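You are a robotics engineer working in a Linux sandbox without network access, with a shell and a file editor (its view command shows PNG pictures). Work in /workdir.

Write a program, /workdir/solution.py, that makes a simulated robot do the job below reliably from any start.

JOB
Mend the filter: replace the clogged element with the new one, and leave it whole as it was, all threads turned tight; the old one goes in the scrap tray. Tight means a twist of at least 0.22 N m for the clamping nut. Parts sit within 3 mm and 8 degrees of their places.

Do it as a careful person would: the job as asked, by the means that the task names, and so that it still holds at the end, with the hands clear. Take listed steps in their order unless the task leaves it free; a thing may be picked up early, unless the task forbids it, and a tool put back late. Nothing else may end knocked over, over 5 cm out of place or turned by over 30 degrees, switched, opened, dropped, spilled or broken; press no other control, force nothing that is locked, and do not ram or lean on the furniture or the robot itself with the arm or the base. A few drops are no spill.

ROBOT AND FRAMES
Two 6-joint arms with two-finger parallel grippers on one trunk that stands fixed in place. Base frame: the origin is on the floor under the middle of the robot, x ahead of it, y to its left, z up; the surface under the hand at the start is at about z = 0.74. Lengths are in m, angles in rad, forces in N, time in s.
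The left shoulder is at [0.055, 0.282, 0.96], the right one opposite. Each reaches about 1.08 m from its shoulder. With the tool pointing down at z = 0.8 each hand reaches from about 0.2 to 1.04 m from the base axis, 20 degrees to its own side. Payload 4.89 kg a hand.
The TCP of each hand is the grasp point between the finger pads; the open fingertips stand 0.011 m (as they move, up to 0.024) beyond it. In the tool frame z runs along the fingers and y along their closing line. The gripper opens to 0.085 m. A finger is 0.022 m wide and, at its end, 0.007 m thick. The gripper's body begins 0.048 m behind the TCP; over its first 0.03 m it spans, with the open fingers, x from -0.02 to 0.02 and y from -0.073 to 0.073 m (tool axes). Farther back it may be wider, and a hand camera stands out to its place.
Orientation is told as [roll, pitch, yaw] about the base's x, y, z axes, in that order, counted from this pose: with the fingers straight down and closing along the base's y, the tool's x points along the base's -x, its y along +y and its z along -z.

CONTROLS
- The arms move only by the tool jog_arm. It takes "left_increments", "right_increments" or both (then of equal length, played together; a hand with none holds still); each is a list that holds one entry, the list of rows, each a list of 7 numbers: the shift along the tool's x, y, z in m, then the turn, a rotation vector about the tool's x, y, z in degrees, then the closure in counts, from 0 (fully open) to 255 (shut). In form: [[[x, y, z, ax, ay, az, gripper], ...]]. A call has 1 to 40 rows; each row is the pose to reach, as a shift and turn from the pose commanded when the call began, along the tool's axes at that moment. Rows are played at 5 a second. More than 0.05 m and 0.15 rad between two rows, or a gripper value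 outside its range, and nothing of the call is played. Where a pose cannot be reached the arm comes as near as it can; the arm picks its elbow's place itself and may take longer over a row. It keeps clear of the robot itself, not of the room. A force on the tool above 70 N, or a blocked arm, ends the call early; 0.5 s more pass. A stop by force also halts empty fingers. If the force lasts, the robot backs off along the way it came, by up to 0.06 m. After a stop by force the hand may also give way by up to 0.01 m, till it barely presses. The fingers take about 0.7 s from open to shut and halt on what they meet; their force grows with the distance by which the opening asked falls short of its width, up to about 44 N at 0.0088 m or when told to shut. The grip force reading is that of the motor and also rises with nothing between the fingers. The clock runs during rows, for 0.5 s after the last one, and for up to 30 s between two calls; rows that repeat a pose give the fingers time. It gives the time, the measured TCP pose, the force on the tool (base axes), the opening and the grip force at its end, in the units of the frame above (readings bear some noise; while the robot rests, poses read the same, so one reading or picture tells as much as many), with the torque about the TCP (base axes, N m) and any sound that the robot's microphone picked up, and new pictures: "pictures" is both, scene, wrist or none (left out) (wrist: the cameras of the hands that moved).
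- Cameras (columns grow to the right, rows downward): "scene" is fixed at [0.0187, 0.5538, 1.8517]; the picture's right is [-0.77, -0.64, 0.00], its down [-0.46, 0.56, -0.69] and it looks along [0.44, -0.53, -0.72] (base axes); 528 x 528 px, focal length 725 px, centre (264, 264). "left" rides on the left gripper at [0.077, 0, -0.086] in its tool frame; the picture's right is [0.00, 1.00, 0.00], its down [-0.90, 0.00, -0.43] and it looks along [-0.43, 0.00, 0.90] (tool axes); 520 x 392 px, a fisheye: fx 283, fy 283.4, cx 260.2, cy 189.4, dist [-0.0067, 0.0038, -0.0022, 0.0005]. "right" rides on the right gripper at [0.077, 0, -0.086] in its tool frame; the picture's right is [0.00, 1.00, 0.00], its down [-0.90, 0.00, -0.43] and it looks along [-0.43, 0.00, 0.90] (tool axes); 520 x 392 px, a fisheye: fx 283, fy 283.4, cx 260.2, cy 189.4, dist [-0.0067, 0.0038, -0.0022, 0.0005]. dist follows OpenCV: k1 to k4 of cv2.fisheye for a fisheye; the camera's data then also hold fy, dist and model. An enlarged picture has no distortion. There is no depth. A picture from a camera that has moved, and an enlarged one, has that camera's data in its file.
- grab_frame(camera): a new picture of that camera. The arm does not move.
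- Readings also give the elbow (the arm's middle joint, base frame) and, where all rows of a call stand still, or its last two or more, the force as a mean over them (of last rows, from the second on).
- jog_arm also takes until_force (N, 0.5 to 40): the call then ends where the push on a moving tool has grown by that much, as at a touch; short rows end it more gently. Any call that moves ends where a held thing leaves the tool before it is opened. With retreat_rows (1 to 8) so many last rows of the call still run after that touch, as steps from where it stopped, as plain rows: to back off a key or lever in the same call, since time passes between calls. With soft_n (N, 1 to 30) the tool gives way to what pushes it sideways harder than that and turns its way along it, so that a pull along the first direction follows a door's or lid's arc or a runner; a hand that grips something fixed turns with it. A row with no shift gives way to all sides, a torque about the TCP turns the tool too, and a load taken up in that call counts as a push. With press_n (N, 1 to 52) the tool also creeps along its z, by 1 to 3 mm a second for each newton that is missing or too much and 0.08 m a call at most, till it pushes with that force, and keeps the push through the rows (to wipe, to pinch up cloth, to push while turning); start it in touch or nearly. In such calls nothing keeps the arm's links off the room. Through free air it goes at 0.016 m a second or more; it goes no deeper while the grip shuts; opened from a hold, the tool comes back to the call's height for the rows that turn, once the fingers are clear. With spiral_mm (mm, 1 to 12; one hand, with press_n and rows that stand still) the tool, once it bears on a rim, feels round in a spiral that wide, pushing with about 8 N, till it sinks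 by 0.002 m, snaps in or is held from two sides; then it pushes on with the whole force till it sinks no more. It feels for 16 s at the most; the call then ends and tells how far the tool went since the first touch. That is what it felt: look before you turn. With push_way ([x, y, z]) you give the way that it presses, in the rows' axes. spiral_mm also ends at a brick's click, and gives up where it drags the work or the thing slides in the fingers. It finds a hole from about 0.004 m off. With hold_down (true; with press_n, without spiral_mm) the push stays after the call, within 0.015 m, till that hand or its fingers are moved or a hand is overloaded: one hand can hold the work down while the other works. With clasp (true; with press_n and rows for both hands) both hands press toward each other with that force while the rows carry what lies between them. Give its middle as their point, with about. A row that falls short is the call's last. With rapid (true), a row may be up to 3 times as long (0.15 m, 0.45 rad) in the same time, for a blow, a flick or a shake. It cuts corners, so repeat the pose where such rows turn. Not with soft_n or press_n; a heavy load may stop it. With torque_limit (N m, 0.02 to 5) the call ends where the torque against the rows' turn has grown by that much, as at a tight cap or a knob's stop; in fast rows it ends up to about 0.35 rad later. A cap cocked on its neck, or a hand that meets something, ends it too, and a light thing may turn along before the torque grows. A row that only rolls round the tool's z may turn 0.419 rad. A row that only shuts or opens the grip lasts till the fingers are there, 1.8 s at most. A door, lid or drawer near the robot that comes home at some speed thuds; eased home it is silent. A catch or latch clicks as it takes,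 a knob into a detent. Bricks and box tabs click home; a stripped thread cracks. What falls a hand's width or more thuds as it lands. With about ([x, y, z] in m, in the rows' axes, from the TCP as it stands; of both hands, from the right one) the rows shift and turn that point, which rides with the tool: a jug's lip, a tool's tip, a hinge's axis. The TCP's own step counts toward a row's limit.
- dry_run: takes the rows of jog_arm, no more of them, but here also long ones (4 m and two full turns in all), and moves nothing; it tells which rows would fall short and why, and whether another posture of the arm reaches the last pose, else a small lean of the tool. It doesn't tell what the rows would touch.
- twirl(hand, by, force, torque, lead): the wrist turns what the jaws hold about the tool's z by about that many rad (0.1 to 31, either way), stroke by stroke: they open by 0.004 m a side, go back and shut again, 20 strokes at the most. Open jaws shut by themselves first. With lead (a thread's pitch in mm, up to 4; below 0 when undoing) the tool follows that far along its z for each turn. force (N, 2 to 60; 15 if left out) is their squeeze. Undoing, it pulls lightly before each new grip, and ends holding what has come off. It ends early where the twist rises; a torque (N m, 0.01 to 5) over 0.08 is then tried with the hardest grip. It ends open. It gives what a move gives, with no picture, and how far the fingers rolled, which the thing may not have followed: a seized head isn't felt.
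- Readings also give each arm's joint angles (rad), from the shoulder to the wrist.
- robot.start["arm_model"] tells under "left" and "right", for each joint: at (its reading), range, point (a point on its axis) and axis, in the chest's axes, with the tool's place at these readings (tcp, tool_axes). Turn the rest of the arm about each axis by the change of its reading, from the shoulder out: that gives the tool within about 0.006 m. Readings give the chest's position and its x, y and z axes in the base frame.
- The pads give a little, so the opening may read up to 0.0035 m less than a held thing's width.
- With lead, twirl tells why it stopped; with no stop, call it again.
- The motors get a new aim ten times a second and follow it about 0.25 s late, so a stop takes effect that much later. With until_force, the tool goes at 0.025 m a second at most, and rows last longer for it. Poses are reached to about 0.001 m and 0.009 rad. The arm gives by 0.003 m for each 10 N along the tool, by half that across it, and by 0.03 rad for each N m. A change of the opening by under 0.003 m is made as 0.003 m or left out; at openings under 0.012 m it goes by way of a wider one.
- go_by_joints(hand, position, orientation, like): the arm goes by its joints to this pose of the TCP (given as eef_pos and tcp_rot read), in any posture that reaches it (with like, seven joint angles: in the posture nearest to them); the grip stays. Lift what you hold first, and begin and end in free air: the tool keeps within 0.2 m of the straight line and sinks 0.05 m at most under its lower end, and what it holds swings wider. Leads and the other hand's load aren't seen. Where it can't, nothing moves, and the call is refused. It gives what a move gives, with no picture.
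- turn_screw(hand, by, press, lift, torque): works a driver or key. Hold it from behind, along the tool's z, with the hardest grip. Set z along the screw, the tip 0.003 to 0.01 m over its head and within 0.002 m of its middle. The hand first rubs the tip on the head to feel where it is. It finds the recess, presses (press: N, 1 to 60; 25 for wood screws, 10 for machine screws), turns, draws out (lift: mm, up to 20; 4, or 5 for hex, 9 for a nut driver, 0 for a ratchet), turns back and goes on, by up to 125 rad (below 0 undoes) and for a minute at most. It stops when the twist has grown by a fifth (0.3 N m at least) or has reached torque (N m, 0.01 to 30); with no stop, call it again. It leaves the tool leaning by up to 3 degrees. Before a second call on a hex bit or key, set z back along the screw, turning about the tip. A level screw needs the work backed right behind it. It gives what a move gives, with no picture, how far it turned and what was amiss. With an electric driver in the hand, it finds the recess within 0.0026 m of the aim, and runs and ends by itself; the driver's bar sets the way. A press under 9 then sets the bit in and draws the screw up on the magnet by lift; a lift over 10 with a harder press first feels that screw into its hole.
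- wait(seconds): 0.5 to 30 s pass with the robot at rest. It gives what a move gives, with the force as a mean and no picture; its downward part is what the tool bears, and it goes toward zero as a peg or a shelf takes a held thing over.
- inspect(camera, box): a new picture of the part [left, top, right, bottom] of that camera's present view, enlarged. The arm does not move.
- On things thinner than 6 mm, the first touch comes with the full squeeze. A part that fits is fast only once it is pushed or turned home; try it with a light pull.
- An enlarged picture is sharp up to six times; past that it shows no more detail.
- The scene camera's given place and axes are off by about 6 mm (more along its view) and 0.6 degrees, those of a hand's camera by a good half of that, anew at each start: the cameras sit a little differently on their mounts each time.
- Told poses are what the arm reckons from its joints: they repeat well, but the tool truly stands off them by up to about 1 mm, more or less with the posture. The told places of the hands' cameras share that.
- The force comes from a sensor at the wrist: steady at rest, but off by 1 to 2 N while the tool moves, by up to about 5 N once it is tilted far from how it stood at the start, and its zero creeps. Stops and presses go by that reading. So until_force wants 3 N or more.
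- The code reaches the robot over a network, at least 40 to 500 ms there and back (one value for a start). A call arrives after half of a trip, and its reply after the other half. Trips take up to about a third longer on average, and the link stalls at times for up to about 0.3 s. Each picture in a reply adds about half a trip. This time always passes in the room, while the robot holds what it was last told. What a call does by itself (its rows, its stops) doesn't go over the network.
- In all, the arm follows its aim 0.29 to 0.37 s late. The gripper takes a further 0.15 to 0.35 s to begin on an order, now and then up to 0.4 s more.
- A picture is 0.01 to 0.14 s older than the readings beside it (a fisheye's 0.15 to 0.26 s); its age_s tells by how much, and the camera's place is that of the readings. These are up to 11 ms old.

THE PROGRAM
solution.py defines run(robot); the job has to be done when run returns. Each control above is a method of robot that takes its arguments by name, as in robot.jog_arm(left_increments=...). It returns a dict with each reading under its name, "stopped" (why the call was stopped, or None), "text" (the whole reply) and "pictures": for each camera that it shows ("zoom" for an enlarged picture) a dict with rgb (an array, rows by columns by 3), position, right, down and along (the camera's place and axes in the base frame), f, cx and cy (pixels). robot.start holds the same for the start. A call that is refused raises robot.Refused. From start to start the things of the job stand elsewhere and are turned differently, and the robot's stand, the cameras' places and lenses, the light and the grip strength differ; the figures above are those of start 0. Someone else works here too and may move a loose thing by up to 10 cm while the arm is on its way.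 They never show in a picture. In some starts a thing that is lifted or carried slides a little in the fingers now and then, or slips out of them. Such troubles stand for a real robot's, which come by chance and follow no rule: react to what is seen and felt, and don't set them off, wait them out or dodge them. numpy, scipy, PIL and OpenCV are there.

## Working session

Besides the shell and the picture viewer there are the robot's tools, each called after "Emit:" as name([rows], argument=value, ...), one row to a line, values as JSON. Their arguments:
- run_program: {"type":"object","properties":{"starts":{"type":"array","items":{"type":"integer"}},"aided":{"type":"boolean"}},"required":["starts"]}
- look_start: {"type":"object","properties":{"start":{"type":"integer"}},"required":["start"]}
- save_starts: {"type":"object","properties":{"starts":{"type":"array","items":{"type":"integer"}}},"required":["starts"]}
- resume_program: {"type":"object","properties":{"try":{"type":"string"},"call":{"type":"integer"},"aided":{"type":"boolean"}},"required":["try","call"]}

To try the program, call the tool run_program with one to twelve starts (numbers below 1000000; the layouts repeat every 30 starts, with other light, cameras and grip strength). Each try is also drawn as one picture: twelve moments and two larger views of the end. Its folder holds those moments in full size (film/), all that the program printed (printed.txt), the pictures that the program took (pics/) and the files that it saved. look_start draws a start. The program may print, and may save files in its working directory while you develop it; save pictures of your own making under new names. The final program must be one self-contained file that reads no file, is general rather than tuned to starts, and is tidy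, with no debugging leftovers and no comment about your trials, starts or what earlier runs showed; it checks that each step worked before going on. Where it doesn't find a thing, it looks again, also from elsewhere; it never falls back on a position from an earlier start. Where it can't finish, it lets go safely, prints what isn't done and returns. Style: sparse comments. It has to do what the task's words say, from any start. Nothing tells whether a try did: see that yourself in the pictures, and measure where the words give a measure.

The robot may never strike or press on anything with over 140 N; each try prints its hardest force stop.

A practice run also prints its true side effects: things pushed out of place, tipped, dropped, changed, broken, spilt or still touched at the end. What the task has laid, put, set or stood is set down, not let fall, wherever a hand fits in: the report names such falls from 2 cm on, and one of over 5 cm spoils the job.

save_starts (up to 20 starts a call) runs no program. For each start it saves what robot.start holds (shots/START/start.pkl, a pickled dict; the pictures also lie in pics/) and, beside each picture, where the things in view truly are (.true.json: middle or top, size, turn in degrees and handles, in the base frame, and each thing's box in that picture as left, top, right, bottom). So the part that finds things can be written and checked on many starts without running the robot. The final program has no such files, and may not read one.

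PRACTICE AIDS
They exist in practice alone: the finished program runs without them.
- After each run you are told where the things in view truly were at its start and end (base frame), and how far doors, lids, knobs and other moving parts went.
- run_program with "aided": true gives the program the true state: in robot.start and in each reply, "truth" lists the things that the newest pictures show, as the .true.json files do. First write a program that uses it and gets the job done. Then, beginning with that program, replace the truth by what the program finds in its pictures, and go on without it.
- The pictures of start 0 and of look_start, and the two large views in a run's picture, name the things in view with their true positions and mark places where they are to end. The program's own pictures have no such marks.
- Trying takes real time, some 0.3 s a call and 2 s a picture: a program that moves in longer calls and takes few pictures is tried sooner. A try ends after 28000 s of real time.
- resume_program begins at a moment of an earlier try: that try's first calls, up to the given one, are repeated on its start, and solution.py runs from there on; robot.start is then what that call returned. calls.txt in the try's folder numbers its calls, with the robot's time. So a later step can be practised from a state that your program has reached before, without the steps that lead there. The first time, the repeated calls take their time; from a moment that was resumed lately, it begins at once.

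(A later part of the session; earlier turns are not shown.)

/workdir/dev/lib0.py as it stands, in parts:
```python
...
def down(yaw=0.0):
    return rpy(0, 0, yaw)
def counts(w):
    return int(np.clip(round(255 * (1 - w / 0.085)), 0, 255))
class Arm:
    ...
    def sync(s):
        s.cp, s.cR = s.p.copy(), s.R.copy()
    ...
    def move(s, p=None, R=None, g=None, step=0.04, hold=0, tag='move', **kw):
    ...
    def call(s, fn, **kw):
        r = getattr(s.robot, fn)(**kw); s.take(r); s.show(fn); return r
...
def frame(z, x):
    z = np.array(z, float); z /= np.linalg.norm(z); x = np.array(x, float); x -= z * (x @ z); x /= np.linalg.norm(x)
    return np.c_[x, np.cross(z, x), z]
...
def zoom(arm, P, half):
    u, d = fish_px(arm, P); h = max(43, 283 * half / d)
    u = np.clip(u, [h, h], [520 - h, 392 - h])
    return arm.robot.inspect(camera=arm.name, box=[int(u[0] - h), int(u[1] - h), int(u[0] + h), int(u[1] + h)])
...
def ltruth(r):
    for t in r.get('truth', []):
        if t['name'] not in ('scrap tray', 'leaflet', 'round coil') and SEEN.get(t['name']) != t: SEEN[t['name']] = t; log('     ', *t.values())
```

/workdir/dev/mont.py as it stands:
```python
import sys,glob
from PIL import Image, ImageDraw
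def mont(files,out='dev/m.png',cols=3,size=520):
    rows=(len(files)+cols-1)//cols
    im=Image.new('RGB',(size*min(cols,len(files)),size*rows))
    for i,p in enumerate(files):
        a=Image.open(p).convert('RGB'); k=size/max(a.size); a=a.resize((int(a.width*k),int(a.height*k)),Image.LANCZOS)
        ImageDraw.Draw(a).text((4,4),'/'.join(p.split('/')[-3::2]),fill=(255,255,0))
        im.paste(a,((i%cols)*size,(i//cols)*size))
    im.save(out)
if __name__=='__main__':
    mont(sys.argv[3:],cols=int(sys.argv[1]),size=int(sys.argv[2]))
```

View /workdir/dev/m.png

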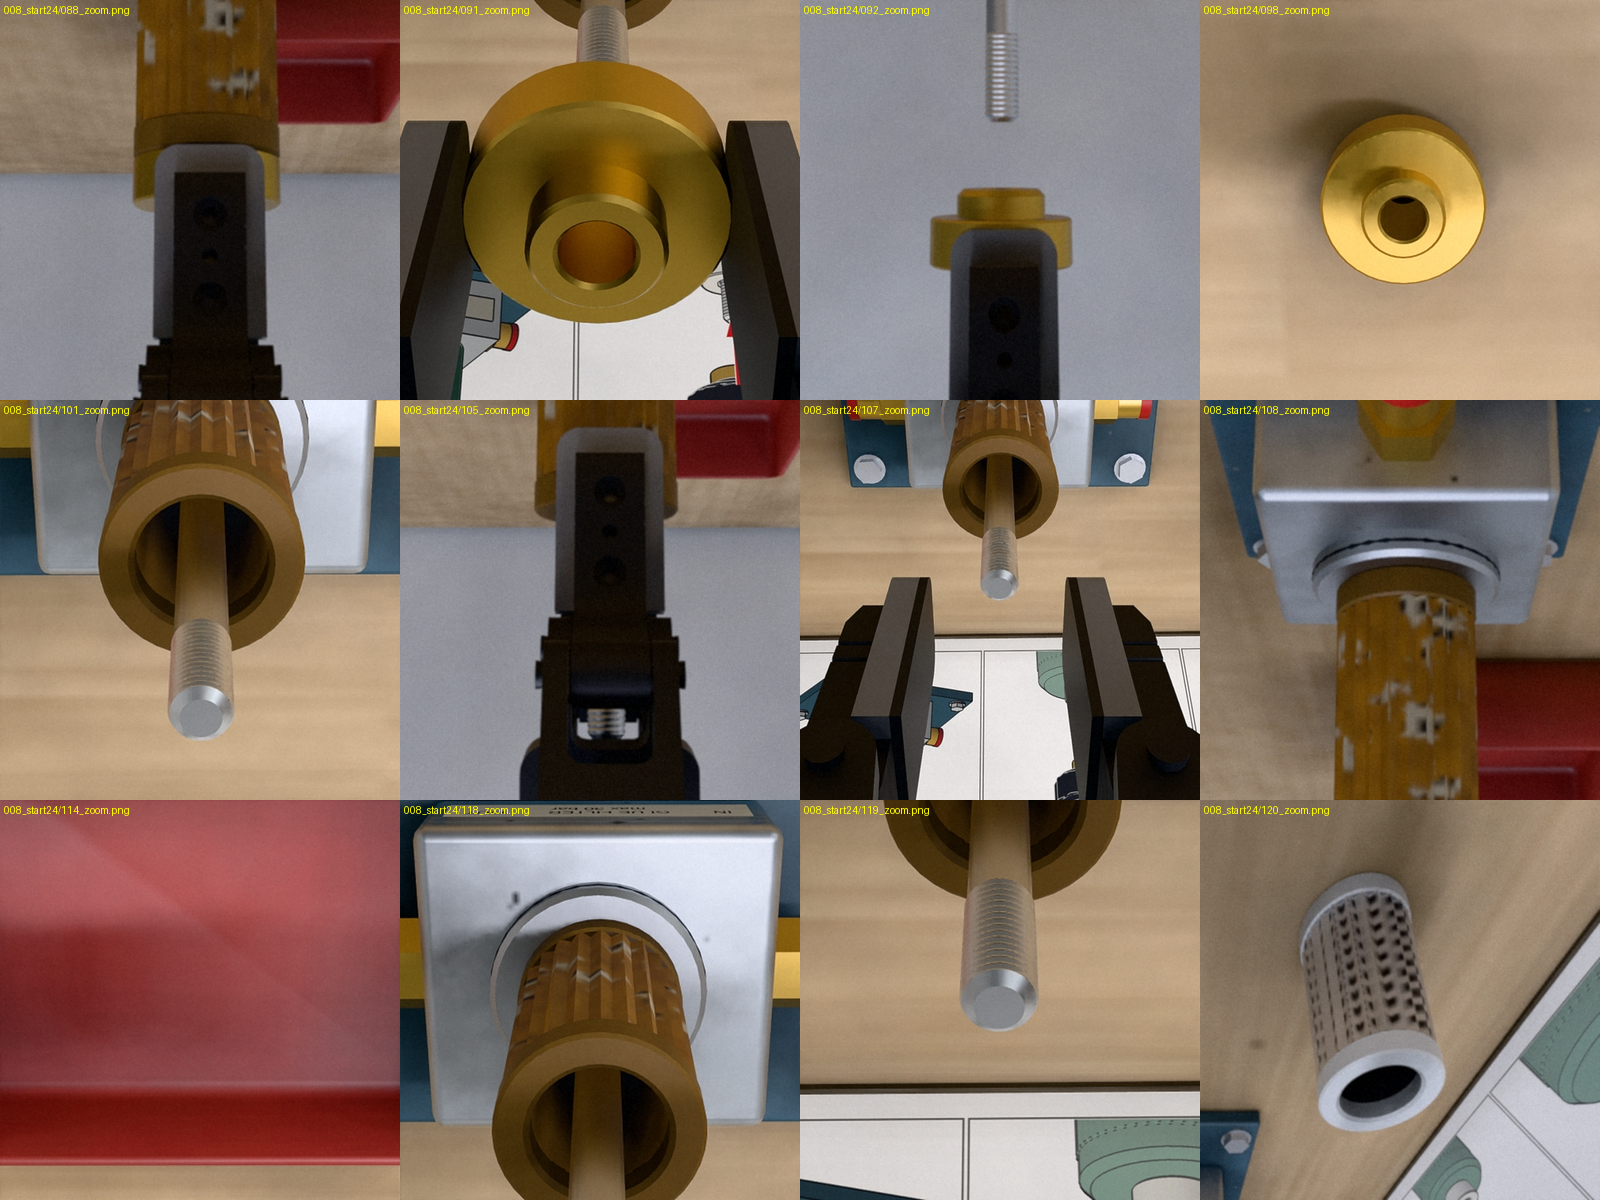

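```bash
cd /workdir; d=runs/008_start24; grep -A4 "t 330.1" $d/log.txt | cut -c1-400; sed -n 80,90p $d/calls.txt
```

```text
move t 330.1 r p [0.5954, 0.0404, 0.862] e [0.4 0.4 0. ] rot [0.004, -0.002, -0.002] F [0.0, 0.0, 0.7] T [0.03, 0.02, 0.02] w 0.032 ff 19.4  
move t 332.9 r p [0.595, 0.0401, 0.9335] e [  0.    0.1 -66.5] rot [0.005, -0.002, -0.002] F [-0.1, 0.4, -0.6] T [-0.03, 0.0, -0.02] w 0.0253 ff 0.0 stopped in row 8 (right hand): the held thing left the tool; the commanded pose is now the measured one ['stopped in row 8 (right hand): the held thing left the tool; the commanded pose is now the measured one']
      clogged element [0.595, 0.04, 0.82] [0.032, 0.032, 0.064] -91.0 0 [0.788, 0.852]
move t 336.2 r p [0.6253, -0.2, 1.0003] e [0.3 0.  0.3] rot [0.005, -0.002, -0.002] F [0.2, 0.4, -0.1] T [-0.05, 0.03, -0.03] w 0.0248 ff 0.0  
move t 338.3 r p [0.625, -0.1999, 0.8257] e [ 0.   0.1 -0.3] rot [0.0, -0.002, 0.0] F [-0.3, 0.4, 0.2] T [-0.04, -0.04, 0.0] w 0.0248 ff 0.0  
80 318.1 s inspect
81 319.8 s jog_arm
82 322.3 s jog_arm
83 322.6 s inspect
84 327.4 s jog_arm
85 330.1 s jog_arm
86 330.5 s inspect
87 332.9 s jog_arm
88 333.2 s inspect
89 333.6 s inspect
90 336.2 s jog_arm
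```

```bash
cd /workdir; cat > dev/e6.py <<'E'
def run(robot):
    L, R = Arm(robot, 'left'), Arm(robot, 'right')
    c = np.array([0.595, 0.04])
    R.move(g=255, hold=2)
    for k in range(1, 12):
        R.move([*c, 0.862 + 0.0015 * k], hold=2)
    ltruth(zoom(L, [*c, 0.79], 0.04))
E
cat dev/lib0.py dev/e6.py > solution.py
```

```text
(no output)
```

Emit:
resume_program(try="runs/008_start24", call=86, aided=true)

```text
start 24: the program ran to its end; ended at 349 s after 13 calls; force stops 0; side effects: gf clogged is still touched; picture: runs/009_start24/film.png
truly, at the start (base frame, m): new element middle [0.654, 0.193, 0.772], turned -93.0 degrees; filter cover middle [0.595, 0.04, 0.829], turned -90.0 degrees; sealing washer middle [0.595, 0.04, 0.88], turned -90.0 degrees; clamping nut middle [0.595, 0.04, 0.897], turned -90.0 degrees; scrap tray top [0.625, -0.2, 0.744], turned -90.0 degrees; scrap tray middle [0.625, -0.2, 0.757], turned -90.0 degrees; leaflet middle [0.824, 0.032, 0.873], turned -89.0 degrees
truly, at the end (base frame, m): new element middle [0.654, 0.193, 0.772], turned -93.0 degrees; element retainer middle [0.37, -0.099, 0.751], turned -90.0 degrees; filter cover middle [0.46, 0.039, 0.787], turned -91.0 degrees; sealing washer middle [0.461, -0.06, 0.744], turned -89.0 degrees; clamping nut middle [0.461, -0.161, 0.752], turned -100.0 degrees; clogged element middle [0.595, 0.04, 0.836], turned -90.0 degrees; scrap tray top [0.625, -0.2, 0.744], turned -90.0 degrees; leaflet middle [0.824, 0.032, 0.873], turned -89.0 degrees; scrap tray middle [0.625, -0.2, 0.757], turned -90.0 degrees
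```

```bash
cd /workdir; d=runs/009_start24; cat $d/log.txt | cut -c1-200; tail -n 1 $d/calls.txt
```

```text
move t 332.2 r p [0.5953, 0.0403, 0.8621] e [0. 0. 0.] rot [0.003, -0.002, -0.002] F [0.1, -0.1, 0.5] T [0.05, 0.03, 0.02] w 0.032 ff 31.2  
move t 333.7 r p [0.5956, 0.0402, 0.8628] e [ 0.6  0.2 -0.7] rot [0.003, -0.002, -0.002] F [-0.2, -0.4, 0.1] T [0.08, -0.03, 0.01] w 0.032 ff 31.2  
move t 335.2 r p [0.5954, 0.0403, 0.8648] e [ 0.4  0.3 -0.2] rot [0.003, -0.002, -0.002] F [0.0, 0.2, -0.1] T [-0.02, 0.0, 0.0] w 0.032 ff 31.1  
move t 336.7 r p [0.595, 0.0404, 0.8657] e [ 0.   0.4 -0.8] rot [0.003, -0.002, -0.002] F [0.0, 0.1, -0.4] T [0.0, -0.01, -0.02] w 0.032 ff 31.1  
move t 338.2 r p [0.5951, 0.0403, 0.8674] e [ 0.1  0.3 -0.6] rot [0.003, -0.002, -0.002] F [0.1, 0.4, -0.4] T [-0.05, 0.02, -0.02] w 0.032 ff 30.9  
move t 339.7 r p [0.5953, 0.0403, 0.8691] e [ 0.3  0.3 -0.4] rot [0.003, -0.002, -0.002] F [-0.3, 0.7, -0.9] T [-0.08, -0.03, -0.02] w 0.032 ff 31.0  
move t 341.3 r p [0.5952, 0.0402, 0.8707] e [ 0.2  0.2 -0.3] rot [0.003, -0.002, -0.002] F [-0.1, 0.4, -0.7] T [-0.06, -0.02, -0.01] w 0.032 ff 31.7  
move t 342.8 r p [0.5952, 0.0403, 0.8715] e [ 0.2  0.3 -1. ] rot [0.003, -0.002, -0.002] F [-0.1, 0.4, -1.0] T [-0.05, -0.01, -0.02] w 0.032 ff 31.0  
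move t 344.3 r p [0.5952, 0.0403, 0.8733] e [ 0.2  0.3 -0.7] rot [0.003, -0.002, -0.002] F [-0.4, 0.2, -1.0] T [-0.02, -0.05, -0.02] w 0.032 ff 30.8  
move t 345.8 r p [0.5952, 0.0403, 0.8754] e [ 0.2  0.3 -0.1] rot [0.003, -0.002, -0.002] F [-0.3, 0.1, -0.5] T [0.0, -0.04, -0.02] w 0.032 ff 30.9  
move t 347.3 r p [0.5952, 0.0403, 0.8762] e [ 0.2  0.3 -0.8] rot [0.003, -0.002, -0.002] F [-0.5, -0.1, -0.5] T [0.02, -0.08, -0.02] w 0.032 ff 31.0  
move t 348.8 r p [0.5951, 0.0403, 0.878] e [ 0.1  0.3 -0.5] rot [0.003, -0.002, -0.002] F [-0.2, 0.8, -0.2] T [-0.09, -0.02, -0.04] w 0.032 ff 30.9  
      new element [0.654, 0.193, 0.772] [0.032, 0.032, 0.064] -93.0 0 [0.74, 0.804]
      element retainer [0.37, -0.099, 0.751] [0.032, 0.032, 0.022] -90.0 0 [0.74, 0.762]
      filter cover [0.46, 0.039, 0.787] [0.052, 0.052, 0.094] -91.0 0 [0.74, 0.834]
      sealing washer [0.461, -0.06, 0.744] [0.023, 0.023, 0.009] -89.0 0 [0.74, 0.749]
      clamping nut [0.461, -0.161, 0.752] [0.038, 0.038, 0.025] -100.0 0 [0.74, 0.765]
      clogged element [0.595, 0.04, 0.836] [0.032, 0.032, 0.064] -90.0 0 [0.804, 0.868]
99 349.1 s inspect
```

```bash
cd /workdir; cat > dev/e7.py <<'E'
def run(robot):
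    L, R = Arm(robot, 'left'), Arm(robot, 'right')
    c = np.array([0.595, 0.04])
    R.move(g=255, hold=2)
    r = R.move([*c, 1.0], hold=1, step=0.01)
    ltruth(zoom(R, R.p - [0, 0, 0.03], 0.04))
    ltruth(zoom(L, [*c, 0.79], 0.04))
    if r['stopped']: return
    R.move([0.625, -0.2, 1.0]);R.move([0.625, -0.2, 0.826]); R.move([0.625, -0.2, 0.81], step=0.002, until_force=4)
    R.move(g=counts(0.055), hold=1)
    R.move([0.625, -0.2, 0.9], hold=1)
    ltruth(zoom(R, [0.625,-0.2, 0.79], 0.06))
    R.move([0.625, -0.2, 0.96], hold=1)
    R.move([*c, 0.93], hold=1)
    ltruth(zoom(R, [*c, 0.79], 0.04))
E
cat dev/lib0.py dev/e7.py > solution.py
```

```text
(no output)
```

Emit:
resume_program(try="runs/008_start24", call=86, aided=true)

```text
start 24: the program ran to its end; ended at 352 s after 13 calls; force stops 0; side effects: none; picture: runs/010_start24/film.png
truly, at the start (base frame, m): new element middle [0.654, 0.193, 0.772], turned -93.0 degrees; filter cover middle [0.595, 0.04, 0.829], turned -90.0 degrees; sealing washer middle [0.595, 0.04, 0.88], turned -90.0 degrees; clamping nut middle [0.595, 0.04, 0.897], turned -90.0 degrees; scrap tray top [0.625, -0.2, 0.744], turned -90.0 degrees; scrap tray middle [0.625, -0.2, 0.757], turned -90.0 degrees; leaflet middle [0.824, 0.032, 0.873], turned -89.0 degrees
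truly, at the end (base frame, m): new element middle [0.654, 0.193, 0.772], turned -93.0 degrees; element retainer middle [0.37, -0.099, 0.751], turned -90.0 degrees; filter cover middle [0.46, 0.039, 0.787], turned -91.0 degrees; sealing washer middle [0.461, -0.06, 0.744], turned -89.0 degrees; clamping nut middle [0.461, -0.161, 0.752], turned -100.0 degrees; clogged element middle [0.625, -0.2, 0.776], turned -90.0 degrees; scrap tray top [0.625, -0.2, 0.744], turned -90.0 degrees; leaflet middle [0.824, 0.032, 0.873], turned -89.0 degrees; scrap tray middle [0.625, -0.2, 0.757], turned -90.0 degrees
```

```bash
cd /workdir; d=runs/010_start24; cat $d/log.txt | cut -c1-250; tail -n 1 $d/calls.txt;  python3 dev/mont.py 4 450 $(ls $d/pics/*zoom.png | tail -n 4)
```

```text
move t 332.2 r p [0.5953, 0.0403, 0.8621] e [0. 0. 0.] rot [0.003, -0.002, -0.002] F [0.1, -0.1, 0.5] T [0.05, 0.03, 0.02] w 0.032 ff 31.2  
move t 336.1 r p [0.595, 0.0402, 0.9999] e [ 0.   0.2 -0.1] rot [0.003, -0.002, -0.002] F [0.6, 0.4, -0.6] T [-0.07, 0.08, -0.03] w 0.032 ff 31.6  
      new element [0.654, 0.193, 0.772] [0.032, 0.032, 0.064] -93.0 0 [0.74, 0.804]
      element retainer [0.37, -0.099, 0.751] [0.032, 0.032, 0.022] -90.0 0 [0.74, 0.762]
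      filter cover [0.46, 0.039, 0.787] [0.052, 0.052, 0.094] -91.0 0 [0.74, 0.834]
      sealing washer [0.461, -0.06, 0.744] [0.023, 0.023, 0.009] -89.0 0 [0.74, 0.749]
      clamping nut [0.461, -0.161, 0.752] [0.038, 0.038, 0.025] -100.0 0 [0.74, 0.765]
      clogged element [0.595, 0.04, 0.958] [0.032, 0.032, 0.064] -90.0 0 [0.926, 0.99]
move t 339.3 r p [0.6244, -0.2005, 0.9997] e [-0.6 -0.5 -0.3] rot [0.005, -0.002, -0.002] F [-0.3, 1.0, -0.6] T [-0.12, -0.01, 0.0] w 0.032 ff 30.6  
move t 341.3 r p [0.6246, -0.2, 0.8257] e [-0.4  0.  -0.3] rot [0.003, -0.002, -0.002] F [0.2, -0.1, -0.8] T [0.02, 0.02, 0.01] w 0.032 ff 31.0  
move t 343.3 r p [0.6252, -0.2003, 0.8178] e [ 0.2 -0.3  7.8] rot [0.003, -0.002, -0.002] F [0.1, 0.0, 0.2] T [0.02, 0.0, 0.01] w 0.032 ff 31.1 stopped in row 6 (right hand): the force on the tool changed by as much as was asked; the commanded pose n
move t 345.0 r p [0.6252, -0.2003, 0.8178] e [0. 0. 0.] rot [0.003, -0.002, -0.002] F [0.1, 0.2, -0.1] T [-0.01, 0.0, 0.01] w 0.0548 ff 0.1  
move t 346.7 r p [0.6247, -0.2004, 0.9001] e [-0.3 -0.4  0.1] rot [0.003, -0.002, -0.002] F [-0.1, -0.2, -0.5] T [0.04, -0.01, -0.04] w 0.0548 ff 0.0  
      clogged element [0.625, -0.2, 0.776] [0.032, 0.032, 0.064] -90.0 0 [0.744, 0.808]
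      dust cap carton [0.93, -0.32, 0.766] [0.095, 0.062, 0.052] -90.0 0 [0.74, 0.792]
      hose clip carton [0.93, -0.44, 0.766] [0.095, 0.062, 0.052] -90.0 0 [0.74, 0.792]
move t 348.7 r p [0.6249, -0.2003, 0.9602] e [-0.1 -0.3  0.2] rot [0.005, -0.002, -0.002] F [0.1, 0.2, -0.5] T [-0.01, 0.03, -0.02] w 0.0548 ff 0.0  
move t 351.2 r p [0.5947, 0.0405, 0.9299] e [-0.3  0.5 -0.1] rot [0.003, -0.002, -0.002] F [-0.1, -0.3, -0.3] T [0.04, -0.02, -0.02] w 0.0548 ff 0.0  
99 351.5 s inspect
```

View /workdir/dev/m.png

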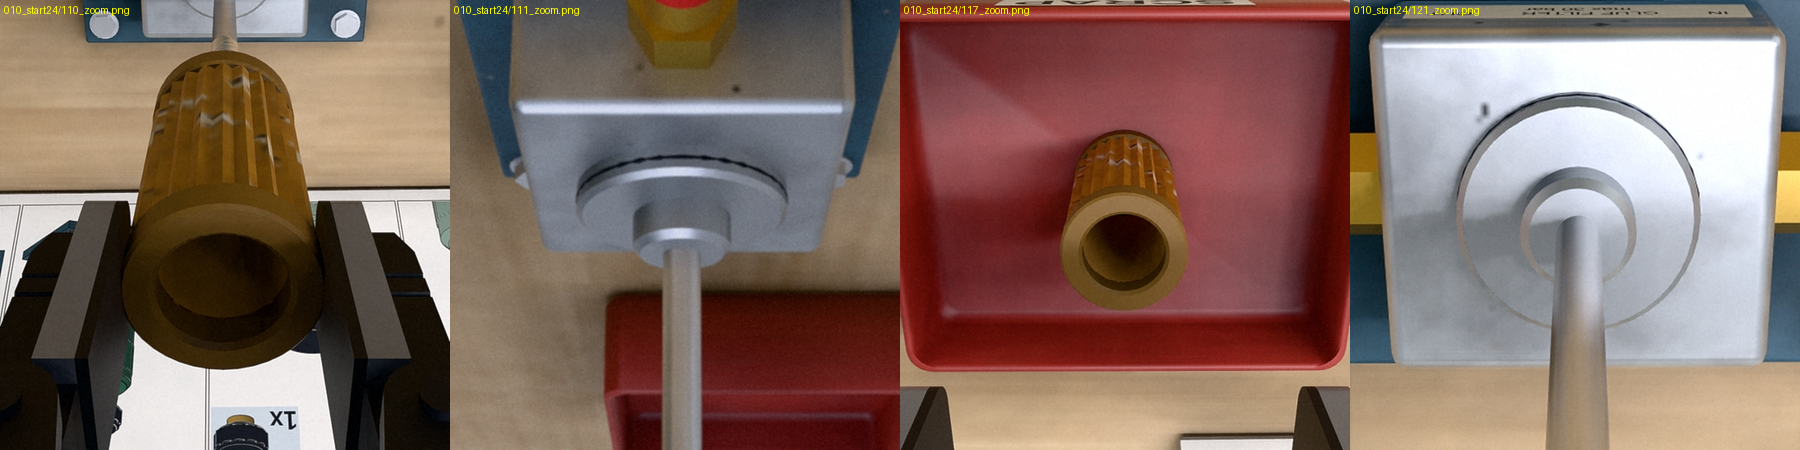

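```bash
cd /workdir; cat >> dev/lib0.py <<'E'
def fine(A, p, R=None, tol=0.0003):
    p = np.array(p, float); R = A.cR if R is None else R
    A.move(p, R, hold=1)
    for i in range(4):
        e = p - A.p
        if np.abs(e[:2]).max() < tol: break
        A.move(A.cp + e, hold=1, tag='  fine')
E
cat > dev/e8.py <<'E'
def run(robot):
    L, R = Arm(robot, 'left'), Arm(robot, 'right')
    c = np.array([0.5952, 0.0402])
    R.move([0.5, -0.25, 1.0], down())
    L.move([0.6, 0.25, 1.0]); L.move([0.654, 0.193, 0.95], down(), g=counts(0.06))
    fine(L, [0.654, 0.193, 0.814], down())
    L.move(g=255, hold=2)
    L.move([0.654, 0.193, 0.99], step=0.02)
    fine(L, [*c, 0.99], down())
    ltruth(zoom(L, L.p - [0, 0, 0.03], 0.04))
    L.move(L.cp - [0, 0, 0.11], step=0.01, until_force=8)
    L.move(L.cp - [0, 0, 0.025], step=0.002, until_force=8)
    L.move(g=counts(0.06), hold=1)
    L.move([*c, 0.97]); L.move([c[0], c[1] + 0.2, 1.05], frame([0, -1, -1], [0, 1, -1]))
    L.move([c[0], c[1] + 0.16, 0.90], hold=2)
    ltruth(zoom(L, [*c, 0.82], 0.05))
    for xy, z, w, zf, zs in (([0.3701, -0.0991], 0.771, 0.055, 0.8769, 0.94), ([0.4606, 0.0398], 0.8234, 0.075, 0.8654, 0.995), ([0.4606, -0.06], 0.7656, 0.045, 0.9014, 0.935)):
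        R.move([*xy, 0.97], down(), g=counts(w))
        fine(R, [*xy, z], down())
        R.move(g=255, hold=2)
        R.move([*xy, max(zs, 0.95)], step=0.02)
        fine(R, [*c, zs], down())
        R.move(R.cp - [0, 0, zs - zf - 0.012], step=0.005, until_force=8)
        R.move(R.cp - [0, 0, 0.02], step=0.002, until_force=8)
        R.move(g=counts(w), hold=1)
        R.move([*c, 0.97])
        ltruth(zoom(L, [*c, 0.86], 0.05))
    xy = [0.4606, -0.1604]
    R.move([*xy, 0.97], down(), g=counts(0.06))
    fine(R, [*xy, 0.7675], down())
    R.move(g=255, hold=2)
    R.move([*xy, 0.95], step=0.02)
    fine(R, [*c, 0.935], down())
    R.move(R.cp - [0, 0, 0.025], step=0.002, until_force=5)
    ltruth(zoom(L, [*c, 0.9], 0.03))
E
cat dev/lib0.py dev/e8.py > solution.py
```

```text
(no output)
```

Emit:
resume_program(try="runs/010_start24", call=99, aided=true)

```text
start 24: the program ran to its end; ended at 510 s after 84 calls; force stops 0; side effects: gf knob is still touched; picture: runs/011_start24/film.png
truly, at the start (base frame, m): new element middle [0.654, 0.193, 0.772], turned -93.0 degrees; filter cover middle [0.595, 0.04, 0.829], turned -90.0 degrees; sealing washer middle [0.595, 0.04, 0.88], turned -90.0 degrees; clamping nut middle [0.595, 0.04, 0.897], turned -90.0 degrees; scrap tray top [0.625, -0.2, 0.744], turned -90.0 degrees; scrap tray middle [0.625, -0.2, 0.757], turned -90.0 degrees; leaflet middle [0.824, 0.032, 0.873], turned -89.0 degrees
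truly, at the end (base frame, m): new element middle [0.595, 0.041, 0.82], turned -94.0 degrees; filter cover middle [0.595, 0.041, 0.829], turned -91.0 degrees; sealing washer middle [0.595, 0.04, 0.88], turned -89.0 degrees; clamping nut middle [0.595, 0.04, 0.905], turned -100.0 degrees; clogged element middle [0.625, -0.2, 0.776], turned -90.0 degrees; scrap tray top [0.625, -0.2, 0.744], turned -90.0 degrees; leaflet middle [0.824, 0.032, 0.873], turned -89.0 degrees; scrap tray middle [0.625, -0.2, 0.757], turned -90.0 degrees
```

```bash
cd /workdir; d=runs/011_start24; cat $d/log.txt | sed 's/ T \[[^]]*\]//; s/stopped in row//; s/the force on the tool changed.*/TOUCH/' | cut -c1-190; tail -n 1 $d/calls.txt;  python3 dev/mont.py 6 330 $(ls $d/pics/*zoom.png | tail -n 6)
```

```text
move t 354.1 r p [0.4993, -0.2502, 1.0003] e [-0.7 -0.2  0.3] rot [0.009, -0.003, -0.002] F [0.2, 0.5, -0.4] w 0.0548 ff 0.0  
move t 355.7 l p [0.5999, 0.25, 1.0003] e [-0.1  0.   0.3] rot [0.005, -0.787, -1.571] F [2.0, -1.4, -0.1] w 0.0853 ff 0.0  
move t 359.2 l p [0.6536, 0.193, 0.9501] e [-0.4  0.   0.1] rot [0.003, -0.002, -0.002] F [0.7, -0.6, 0.5] w 0.0605 ff 0.1  
move t 361.1 l p [0.6534, 0.1929, 0.8146] e [-0.6 -0.1  0.6] rot [0.001, -0.004, -0.004] F [1.0, -0.9, 0.0] w 0.0605 ff 0.0  
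  fine t 362.4 l p [0.6542, 0.1932, 0.8133] e [-0.4  0.1 -0.1] rot [0.001, -0.004, -0.004] F [0.9, -0.7, -0.1] w 0.0605 ff 0.1  
move t 364.5 l p [0.6542, 0.1932, 0.8135] e [-0.4  0.1  0.1] rot [0.001, -0.004, -0.004] F [1.0, -0.3, 0.1] w 0.032 ff 31.8  
move t 367.3 l p [0.6537, 0.1933, 0.9899] e [-0.3  0.3 -0.1] rot [0.001, -0.002, -0.004] F [0.2, -1.0, -1.0] w 0.032 ff 31.5  
move t 369.4 l p [0.5947, 0.0399, 0.9901] e [-0.5 -0.3  0.1] rot [0.002, -0.002, -0.005] F [0.7, -0.6, -1.0] w 0.032 ff 32.2  
  fine t 370.7 l p [0.5948, 0.0402, 0.9902] e [-0.9 -0.3  0.3] rot [0.002, -0.003, -0.005] F [0.5, -0.5, -0.9] w 0.032 ff 32.0  
  fine t 372.0 l p [0.5959, 0.0402, 0.9902] e [-0.2 -0.3  0.5] rot [0.002, -0.003, -0.003] F [0.5, 0.1, -0.5] w 0.032 ff 31.8  
  fine t 373.4 l p [0.595, 0.0399, 0.989] e [-0.4 -0.6 -0.5] rot [0.002, -0.003, -0.003] F [0.9, 0.1, -0.6] w 0.032 ff 31.9  
  fine t 374.7 l p [0.595, 0.0408, 0.9908] e [-0.6  0.   0.3] rot [0.002, -0.003, -0.003] F [0.5, -0.8, -1.0] w 0.032 ff 31.9  
      new element [0.595, 0.041, 0.949] [0.032, 0.032, 0.064] -94.0 0 [0.917, 0.981]
      element retainer [0.37, -0.099, 0.751] [0.032, 0.032, 0.022] -90.0 0 [0.74, 0.762]
      filter cover [0.46, 0.039, 0.787] [0.052, 0.052, 0.094] -91.0 0 [0.74, 0.834]
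      sealing washer [0.461, -0.06, 0.744] [0.023, 0.023, 0.009] -89.0 0 [0.74, 0.749]
      clamping nut [0.461, -0.161, 0.752] [0.038, 0.038, 0.025] -100.0 0 [0.74, 0.765]
      clogged element [0.625, -0.2, 0.776] [0.032, 0.032, 0.064] -90.0 0 [0.744, 0.808]
move t 380.4 l p [0.5954, 0.0404, 0.881] e [-0.2 -0.4  0.5] rot [0.002, -0.003, -0.003] F [0.4, -0.2, 0.7] w 0.032 ff 32.0  
move t 384.0 l p [0.5954, 0.0405, 0.8614] e [-0.2 -0.3  5.9] rot [0.002, -0.003, -0.003] F [1.1, -0.7, 1.2] w 0.032 ff 32.0  13 (left hand): TOUCH
move t 385.7 l p [0.5953, 0.0404, 0.8614] e [-0.1 -0.1  0. ] rot [0.002, -0.003, -0.003] F [1.2, -0.9, 0.3] w 0.06 ff 0.0  
move t 387.3 l p [0.5951, 0.0407, 0.9697] e [-0.1  0.5 -0.3] rot [0.002, -0.003, -0.003] F [0.4, -0.9, 0.1] w 0.06 ff 0.0  
move t 390.8 l p [0.5951, 0.2408, 1.0496] e [-0.1  0.6 -0.4] rot [0.0, -0.787, -1.566] F [1.2, -2.6, 0.1] w 0.06 ff 0.0  
move t 392.9 l p [0.5945, 0.201, 0.8992] e [-0.7  0.8 -0.8] rot [-0.003, -0.785, -1.564] F [0.6, -1.2, 0.2] w 0.06 ff 0.1  
      new element [0.595, 0.041, 0.82] [0.032, 0.032, 0.064] -94.0 0 [0.788, 0.852]
move t 395.4 r p [0.3691, -0.0991, 0.9704] e [-1.   0.   0.4] rot [0.002, -0.003, -0.002] F [0.0, -0.1, 0.4] w 0.0548 ff 0.1  
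move t 397.5 r p [0.3703, -0.0977, 0.7717] e [0.2 1.4 0.7] rot [0.003, -0.001, 0.0] F [-0.2, -0.1, 0.5] w 0.0548 ff 0.0  
  fine t 398.9 r p [0.3701, -0.0997, 0.771] e [0.2 0.8 0.7] rot [0.005, -0.002, -0.002] F [-0.1, 0.1, 0.3] w 0.0548 ff 0.1  
  fine t 400.2 r p [0.3703, -0.0987, 0.771] e [0.4 1.2 0.7] rot [0.003, -0.002, -0.002] F [-0.2, 0.0, -0.1] w 0.0548 ff 0.1  
  fine t 401.5 r p [0.37, -0.0998, 0.7712] e [0.3 0.5 0.9] rot [0.005, -0.002, -0.002] F [-0.1, 0.3, -0.3] w 0.0548 ff 0.1  
  fine t 402.8 r p [0.37, -0.0988, 0.7712] e [0.2 0.8 1.1] rot [0.003, -0.002, -0.002] F [0.2, 0.3, -0.4] w 0.0548 ff 0.0  
move t 404.9 r p [0.37, -0.0989, 0.7712] e [0.2 0.7 1.1] rot [0.003, -0.002, -0.002] F [-0.2, 0.2, -0.3] w 0.032 ff 32.4  
move t 407.6 r p [0.3699, -0.099, 0.951] e [-0.2  0.1  1. ] rot [0.003, -0.002, -0.002] F [0.5, 0.2, -1.2] w 0.032 ff 31.9  
move t 410.2 r p [0.5953, 0.0398, 0.9411] e [ 0.1 -0.4  1.1] rot [0.005, -0.002, -0.002] F [-0.4, 0.7, -0.9] w 0.032 ff 32.1  
  fine t 411.5 r p [0.5954, 0.0408, 0.9406] e [0.3 0.2 1.7] rot [0.003, -0.002, -0.002] F [-0.5, 0.0, -1.1] w 0.032 ff 31.6  
  fine t 412.8 r p [0.5952, 0.04, 0.9402] e [0.3 0.  1.9] rot [0.003, -0.002, -0.002] F [-0.3, 0.2, -1.0] w 0.032 ff 31.1  
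move t 415.9 r p [0.5947, 0.0401, 0.8893] e [-0.2  0.1  2.1] rot [0.003, -0.002, -0.002] F [-0.4, -0.1, -0.7] w 0.032 ff 31.2  
move t 418.8 r p [0.595, 0.0402, 0.8769] e [0.1 0.2 9.7] rot [0.003, -0.002, -0.002] F [0.3, 0.5, 0.4] w 0.032 ff 31.7  11 (right hand): TOUCH
move t 420.7 r p [0.595, 0.0402, 0.8769] e [0. 0. 0.] rot [0.003, -0.002, -0.002] F [0.1, 0.1, 0.3] w 0.0553 ff 0.1  
move t 422.2 r p [0.5956, 0.0405, 0.9703] e [0.4 0.3 0.3] rot [0.005, -0.003, -0.002] F [-0.1, 0.1, -0.1] w 0.0553 ff 0.1  
      element retainer [0.595, 0.04, 0.857] [0.032, 0.032, 0.022] -90.0 0 [0.846, 0.868]
move t 424.4 r p [0.46, 0.0392, 0.9698] e [-0.6 -0.6 -0.2] rot [0.003, -0.005, -0.002] F [0.2, 0.5, 0.2] w 0.0752 ff 0.1  
move t 426.3 r p [0.4602, 0.0398, 0.8234] e [-0.4  0.   0. ] rot [0.003, -0.001, -0.002] F [0.2, -0.1, 0.4] w 0.0752 ff 0.0  
  fine t 427.6 r p [0.4614, 0.0397, 0.8235] e [ 0.4 -0.1  0.1] rot [0.003, -0.001, -0.002] F [0.0, 0.0, 0.0] w 0.0752 ff 0.0  
  fine t 428.9 r p [0.4604, 0.0398, 0.8233] e [ 0.2 -0.1  0. ] rot [0.003, -0.001, -0.002] F [-0.2, 0.3, -0.3] w 0.0752 ff 0.2  
move t 431.1 r p [0.4603, 0.0398, 0.8233] e [ 0.1 -0.1  0. ] rot [0.003, -0.001, -0.002] F [-0.3, 0.6, -0.2] w 0.052 ff 32.2  
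move t 433.8 r p [0.4602, 0.0395, 0.9951] e [-0.4 -0.3  0.1] rot [0.003, -0.001, -0.002] F [-0.3, 0.7, -1.7] w 0.052 ff 31.6  
move t 435.7 r p [0.5948, 0.0396, 0.9944] e [-0.4 -0.6 -0.6] rot [0.003, -0.001, -0.002] F [-0.8, 0.5, -1.2] w 0.052 ff 31.9  
  fine t 437.1 r p [0.5954, 0.0408, 0.9955] e [-0.2  0.  -0.1] rot [0.003, -0.001, -0.002] F [-0.3, 0.4, -2.1] w 0.052 ff 32.2  
  fine t 438.4 r p [0.5953, 0.0397, 0.9951] e [-0.1 -0.5  0. ] rot [0.003, -0.001, -0.002] F [-0.5, 0.5, -2.0] w 0.052 ff 31.5  
  fine t 439.7 r p [0.5957, 0.0405, 0.995] e [ 0.4 -0.2  0. ] rot [0.003, -0.001, -0.002] F [-0.6, 0.4, -2.0] w 0.052 ff 31.2  
  fine t 441.0 r p [0.5957, 0.0404, 0.9951] e [0.9 0.  0.1] rot [0.003, -0.001, -0.002] F [-0.8, 0.5, -2.1] w 0.052 ff 31.7  
move t 446.8 r p [0.5953, 0.0408, 0.8774] e [0.5 0.4 0. ] rot [0.003, -0.001, -0.002] F [0.1, 0.5, -1.8] w 0.052 ff 31.8  
move t 449.6 r p [0.5954, 0.0409, 0.8652] e [0.6 0.5 7.8] rot [0.003, -0.001, -0.002] F [-0.6, -0.2, 0.5] w 0.052 ff 31.3  10 (right hand): TOUCH
move t 451.6 r p [0.5954, 0.0409, 0.8652] e [0. 0. 0.] rot [0.003, -0.001, -0.002] F [-0.3, 0.1, 0.1] w 0.0755 ff 0.0  
move t 453.1 r p [0.5944, 0.0398, 0.9705] e [-0.8 -0.4  0.5] rot [0.003, -0.003, -0.002] F [-0.1, -0.2, -0.9] w 0.0755 ff 0.0  
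      filter cover [0.595, 0.041, 0.829] [0.052, 0.052, 0.094] -91.0 0 [0.782, 0.876]
move t 455.5 r p [0.4601, -0.0609, 0.9698] e [-0.5 -0.9 -0.2] rot [0.002, 0.0, -0.002] F [0.1, 0.5, 0.6] w 0.0455 ff 0.1  
move t 457.8 r p [0.4604, -0.0613, 0.7657] e [-0.2 -1.3  0.1] rot [-0.002, 0.003, 0.0] F [0.1, 0.3, 0.5] w 0.0455 ff 0.1  
  fine t 459.1 r p [0.4606, -0.0603, 0.7654] e [-0.2 -1.6 -0.1] rot [-0.002, 0.002, 0.0] F [-0.2, 0.4, 0.4] w 0.0455 ff 0.1  
  fine t 460.4 r p [0.4603, -0.0591, 0.7655] e [-0.5 -0.7 -0.2] rot [-0.002, 0.002, 0.0] F [0.1, 0.6, 0.2] w 0.0455 ff 0.1  
  fine t 461.7 r p [0.4604, -0.0601, 0.7657] e [-0.7 -0.8 -0.1] rot [0.0, 0.002, -0.001] F [0.0, 0.3, 0.0] w 0.0455 ff 0.0  
move t 463.9 r p [0.4604, -0.0601, 0.7657] e [-0.7 -0.8 -0.1] rot [0.0, 0.002, -0.001] F [0.1, 0.4, 0.1] w 0.0227 ff 31.5  
move t 466.8 r p [0.46, -0.0604, 0.9507] e [-0.6 -0.4  0.7] rot [0.0, 0.003, -0.001] F [-0.6, 1.1, 0.2] w 0.0227 ff 32.1  
move t 468.9 r p [0.5948, 0.0398, 0.9352] e [-0.4 -0.4  0.2] rot [0.0, 0.002, 0.0] F [0.0, 0.7, -0.1] w 0.0227 ff 31.5  
  fine t 470.2 r p [0.5948, 0.0398, 0.9351] e [-0.8 -0.8  0.3] rot [0.0, 0.002, 0.0] F [-0.1, 0.6, -0.1] w 0.0227 ff 31.5  
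  fine t 471.5 r p [0.5958, 0.0409, 0.9349] e [-0.2 -0.1  0.2] rot [0.0, 0.003, 0.0] F [-0.2, 0.2, 0.0] w 0.0227 ff 31.9  
  fine t 472.9 r p [0.595, 0.0398, 0.935] e [-0.4 -0.5  0.2] rot [0.0, 0.002, -0.001] F [0.4, 1.0, -0.5] w 0.0227 ff 32.0  
  fine t 474.2 r p [0.5949, 0.0398, 0.935] e [-0.7 -0.9  0.2] rot [0.0, 0.003, -0.001] F [0.3, 0.7, -0.3] w 0.0227 ff 32.2  
move t 476.1 r p [0.595, 0.0398, 0.9126] e [-0.6 -0.9 -0.6] rot [-0.002, 0.003, -0.001] F [0.0, 0.2, 0.3] w 0.0227 ff 31.8  
move t 479.0 r p [0.5951, 0.0401, 0.9017] e [-0.5 -0.6  8.5] rot [0.0, 0.002, -0.001] F [-0.3, -0.4, 0.9] w 0.0227 ff 31.6  11 (right hand): TOUCH
move t 481.0 r p [0.5951, 0.0401, 0.9017] e [0. 0. 0.] rot [0.0, 0.003, 0.0] F [-0.1, -0.4, -0.4] w 0.0447 ff 0.1  
move t 482.3 r p [0.5948, 0.0408, 0.9696] e [-0.4  0.6 -0.4] rot [0.0, 0.002, -0.001] F [-0.1, -0.1, -0.3] w 0.0447 ff 0.0  
      sealing washer [0.595, 0.04, 0.88] [0.023, 0.023, 0.009] -89.0 0 [0.876, 0.885]
move t 485.1 r p [0.4609, -0.1609, 0.9696] e [ 0.3 -0.5 -0.4] rot [0.004, 0.0, -0.002] F [-0.1, 0.1, -0.3] w 0.06 ff 0.1  
move t 487.4 r p [0.4616, -0.1608, 0.767] e [ 1.  -0.4 -0.5] rot [-0.002, 0.004, 0.0] F [-0.2, 0.5, 0.0] w 0.06 ff 0.1  
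  fine t 488.8 r p [0.4608, -0.1609, 0.7673] e [ 1.2 -0.9 -0.7] rot [0.0, 0.002, 0.0] F [0.0, 0.8, 0.1] w 0.06 ff 0.1  
  fine t 490.1 r p [0.4607, -0.1596, 0.7682] e [ 1.3 -0.1  0. ] rot [0.0, 0.004, 0.0] F [-0.2, 0.5, -0.1] w 0.06 ff 0.1  
  fine t 491.4 r p [0.4606, -0.1609, 0.7674] e [ 1.3 -0.6 -0.1] rot [0.0, 0.004, -0.001] F [-0.6, 0.3, -0.3] w 0.06 ff 0.0  
  fine t 492.7 r p [0.4607, -0.1609, 0.7675] e [ 1.4 -1.1 -0.1] rot [0.0, 0.004, -0.001] F [-0.6, 0.2, -0.3] w 0.06 ff 0.1  
move t 495.2 r p [0.4606, -0.1602, 0.7674] e [ 1.3 -0.4 -0.2] rot [0.0, 0.003, 0.003] F [0.4, 0.0, 0.2] w 0.0372 ff 31.6  
move t 498.2 r p [0.4614, -0.1604, 0.9499] e [ 0.8  0.  -0.1] rot [-0.002, 0.003, 0.003] F [-0.4, 0.2, -0.5] w 0.0372 ff 32.0  
move t 500.7 r p [0.5955, 0.0403, 0.9341] e [ 0.3  0.1 -0.9] rot [0.0, 0.003, 0.003] F [-0.7, 0.3, -0.7] w 0.0372 ff 31.7  
  fine t 502.0 r p [0.5945, 0.0402, 0.9352] e [-0.4  0.1 -0.7] rot [-0.002, 0.003, 0.003] F [0.1, 0.2, -0.5] w 0.0372 ff 31.9  
  fine t 503.3 r p [0.5956, 0.0402, 0.9348] e [ 0.   0.1 -0.9] rot [-0.002, 0.003, 0.003] F [-0.4, 0.4, -0.3] w 0.0372 ff 31.2  
  fine t 504.6 r p [0.5956, 0.0402, 0.9348] e [ 0.4  0.1 -1.1] rot [-0.002, 0.003, 0.003] F [-0.5, 0.6, -0.3] w 0.0372 ff 31.9  
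  fine t 505.9 r p [0.5945, 0.0401, 0.9357] e [-0.3  0.  -0.4] rot [-0.002, 0.003, 0.003] F [-0.5, 0.4, -0.5] w 0.0372 ff 31.3  
move t 509.0 r p [0.5948, 0.0404, 0.9197] e [0.  0.3 8.6] rot [0.0, 0.003, 0.003] F [-0.4, 0.1, 1.5] w 0.0372 ff 31.3  11 (right hand): TOUCH
      clamping nut [0.595, 0.04, 0.905] [0.038, 0.038, 0.025] -100.0 0 [0.892, 0.917]
183 509.3 s inspect
```

View /workdir/dev/m.png

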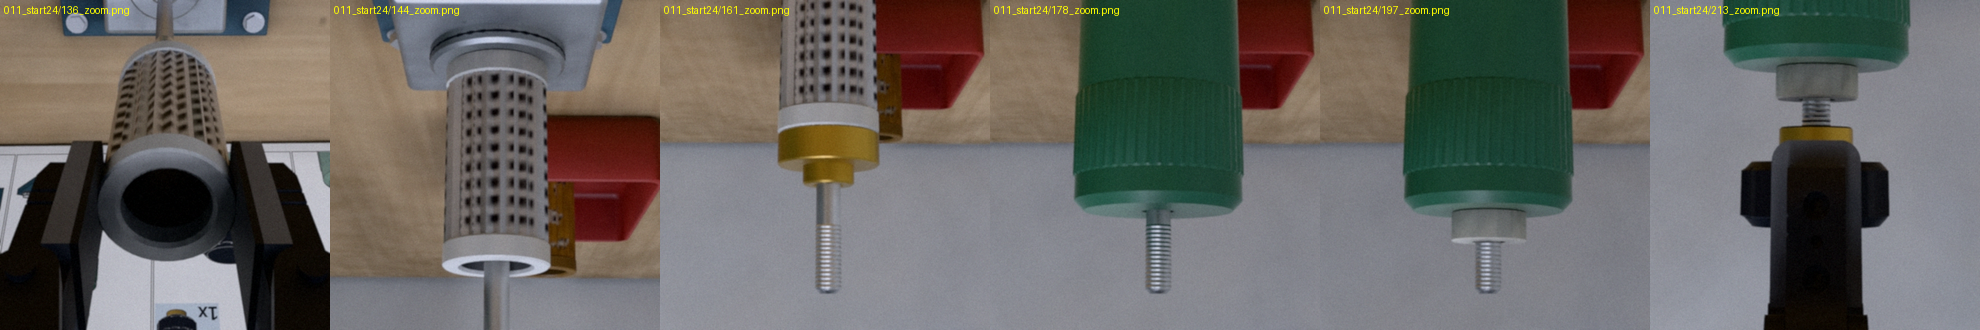

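```bash
cd /workdir; cat > dev/e9.py <<'E'
def run(robot):
    L, R = Arm(robot, 'left'), Arm(robot, 'right')
    c = np.array([0.5952, 0.0402])
    for i in range(5):
        r = R.call('twirl', hand='right', by=31.0, force=30, lead=1.25, torque=0.4)
        ltruth(zoom(L, [*c, 0.89], 0.03))
        if r['stopped']: break
    R.sync()
    R.move(g=255, hold=2)
    R.call('wait', seconds=0.5)
    for k in range(6):
        R.move(R=R.cR @ Rot.from_rotvec([0, 0, 0.004]).as_matrix(), hold=3)
E
cat dev/lib0.py dev/e9.py > solution.py
```

```text
(no output)
```

Emit:
resume_program(try="runs/011_start24", call=183, aided=true)

```text
start 24: the program ran to its end; ended at 524 s after 10 calls; force stops 0; side effects: none; picture: runs/012_start24/film.png
truly, at the start (base frame, m): new element middle [0.654, 0.193, 0.772], turned -93.0 degrees; filter cover middle [0.595, 0.04, 0.829], turned -90.0 degrees; sealing washer middle [0.595, 0.04, 0.88], turned -90.0 degrees; clamping nut middle [0.595, 0.04, 0.897], turned -90.0 degrees; scrap tray top [0.625, -0.2, 0.744], turned -90.0 degrees; scrap tray middle [0.625, -0.2, 0.757], turned -90.0 degrees; leaflet middle [0.824, 0.032, 0.873], turned -89.0 degrees
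truly, at the end (base frame, m): new element middle [0.595, 0.041, 0.82], turned -94.0 degrees; element retainer middle [0.595, 0.04, 0.857], turned -90.0 degrees; filter cover middle [0.483, 0.11, 0.766], turned -20.0 degrees; sealing washer middle [0.461, -0.06, 0.744], turned -89.0 degrees; clamping nut middle [0.461, -0.161, 0.752], turned -100.0 degrees; clogged element middle [0.625, -0.2, 0.776], turned -90.0 degrees; scrap tray top [0.625, -0.2, 0.744], turned -90.0 degrees; leaflet middle [0.824, 0.032, 0.873], turned -89.0 degrees; scrap tray middle [0.625, -0.2, 0.757], turned -90.0 degrees
```

```bash
cd /workdir; d=runs/012_start24; cat $d/log.txt | cut -c1-400; tail -n 1 $d/calls.txt
```

```text
twirl t 509.9 r p [0.5949, 0.0403, 0.9609] e [0.  0.  0.1] rot [0.005, 0.005, -0.002] F [-0.2, 0.6, 0.2] T [-0.08, -0.02, -0.01] w 0.0 ff 25.9 the jaws are shut, and hold nothing ['fingers rolled: 0.0', 'strokes: 0', 'stopped: the jaws are shut, and hold nothing']
      new element [0.595, 0.041, 0.82] [0.032, 0.032, 0.064] -94.0 0 [0.788, 0.852]
      element retainer [0.595, 0.04, 0.857] [0.032, 0.032, 0.022] -90.0 0 [0.846, 0.868]
      filter cover [0.483, 0.11, 0.766] [0.052, 0.052, 0.094] -20.0 90 [0.734, 0.798]
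      sealing washer [0.461, -0.06, 0.744] [0.023, 0.023, 0.009] -89.0 0 [0.74, 0.749]
      clamping nut [0.461, -0.161, 0.752] [0.038, 0.038, 0.025] -100.0 0 [0.74, 0.765]
      clogged element [0.625, -0.2, 0.776] [0.032, 0.032, 0.064] -90.0 0 [0.744, 0.808]
move t 511.9 r p [0.5949, 0.0403, 0.9609] e [0. 0. 0.] rot [0.005, 0.005, -0.002] F [-0.2, 0.7, 0.3] T [-0.1, -0.02, -0.01] w 0.0 ff 26.0  
wait t 513.2 r p [0.5949, 0.0403, 0.9609] e [0. 0. 0.] rot [0.005, 0.005, -0.002] F [0.0, 0.6, 0.3] T [-0.08, 0.0, 0.0] w 0.0 ff 25.8  
move t 514.9 r p [0.5949, 0.0403, 0.9609] e [0. 0. 0.] rot [0.005, 0.005, -0.002] F [-0.3, 0.8, 0.1] T [-0.11, -0.04, -0.01] w 0.0 ff 26.1  
move t 516.6 r p [0.5949, 0.0403, 0.9609] e [0. 0. 0.] rot [0.005, 0.005, -0.002] F [-0.2, 0.8, 0.3] T [-0.11, -0.02, -0.01] w 0.0 ff 25.1  
move t 518.4 r p [0.5949, 0.0403, 0.9609] e [0. 0. 0.] rot [0.005, 0.005, -0.011] F [0.0, 0.6, 0.3] T [-0.08, 0.0, -0.01] w 0.0 ff 25.1  
move t 520.1 r p [0.5949, 0.0403, 0.9609] e [0. 0. 0.] rot [0.005, 0.005, -0.011] F [-0.1, 0.7, 0.2] T [-0.1, -0.01, 0.0] w 0.0 ff 25.5  
move t 521.8 r p [0.5949, 0.0403, 0.9609] e [0. 0. 0.] rot [0.005, 0.005, -0.019] F [0.2, 0.6, 0.0] T [-0.08, 0.04, 0.01] w 0.0 ff 25.7  
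move t 523.5 r p [0.5949, 0.0403, 0.9609] e [0. 0. 0.] rot [0.005, 0.005, -0.019] F [0.1, 0.5, 0.1] T [-0.05, 0.03, 0.01] w 0.0 ff 26.0  
193 523.5 s jog_arm
```

Emit:
resume_program(try="runs/011_start24", call=182, aided=true)

```text
start 24: the program ran to its end; ended at 724 s after 14 calls; force stops 0; side effects: gf knob is still touched; picture: runs/013_start24/film.png
truly, at the start (base frame, m): new element middle [0.654, 0.193, 0.772], turned -93.0 degrees; filter cover middle [0.595, 0.04, 0.829], turned -90.0 degrees; sealing washer middle [0.595, 0.04, 0.88], turned -90.0 degrees; clamping nut middle [0.595, 0.04, 0.897], turned -90.0 degrees; scrap tray top [0.625, -0.2, 0.744], turned -90.0 degrees; scrap tray middle [0.625, -0.2, 0.757], turned -90.0 degrees; leaflet middle [0.824, 0.032, 0.873], turned -89.0 degrees
truly, at the end (base frame, m): new element middle [0.595, 0.041, 0.82], turned -96.0 degrees; filter cover middle [0.595, 0.04, 0.829], turned -91.0 degrees; sealing washer middle [0.595, 0.04, 0.88], turned -89.0 degrees; clamping nut middle [0.595, 0.04, 0.897], turned -134.0 degrees; clogged element middle [0.625, -0.2, 0.776], turned -90.0 degrees; scrap tray top [0.625, -0.2, 0.744], turned -90.0 degrees; leaflet middle [0.824, 0.032, 0.873], turned -89.0 degrees; scrap tray middle [0.625, -0.2, 0.757], turned -90.0 degrees; round coil middle [0.555, 0.629, 0.758], turned -90.0 degrees
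```

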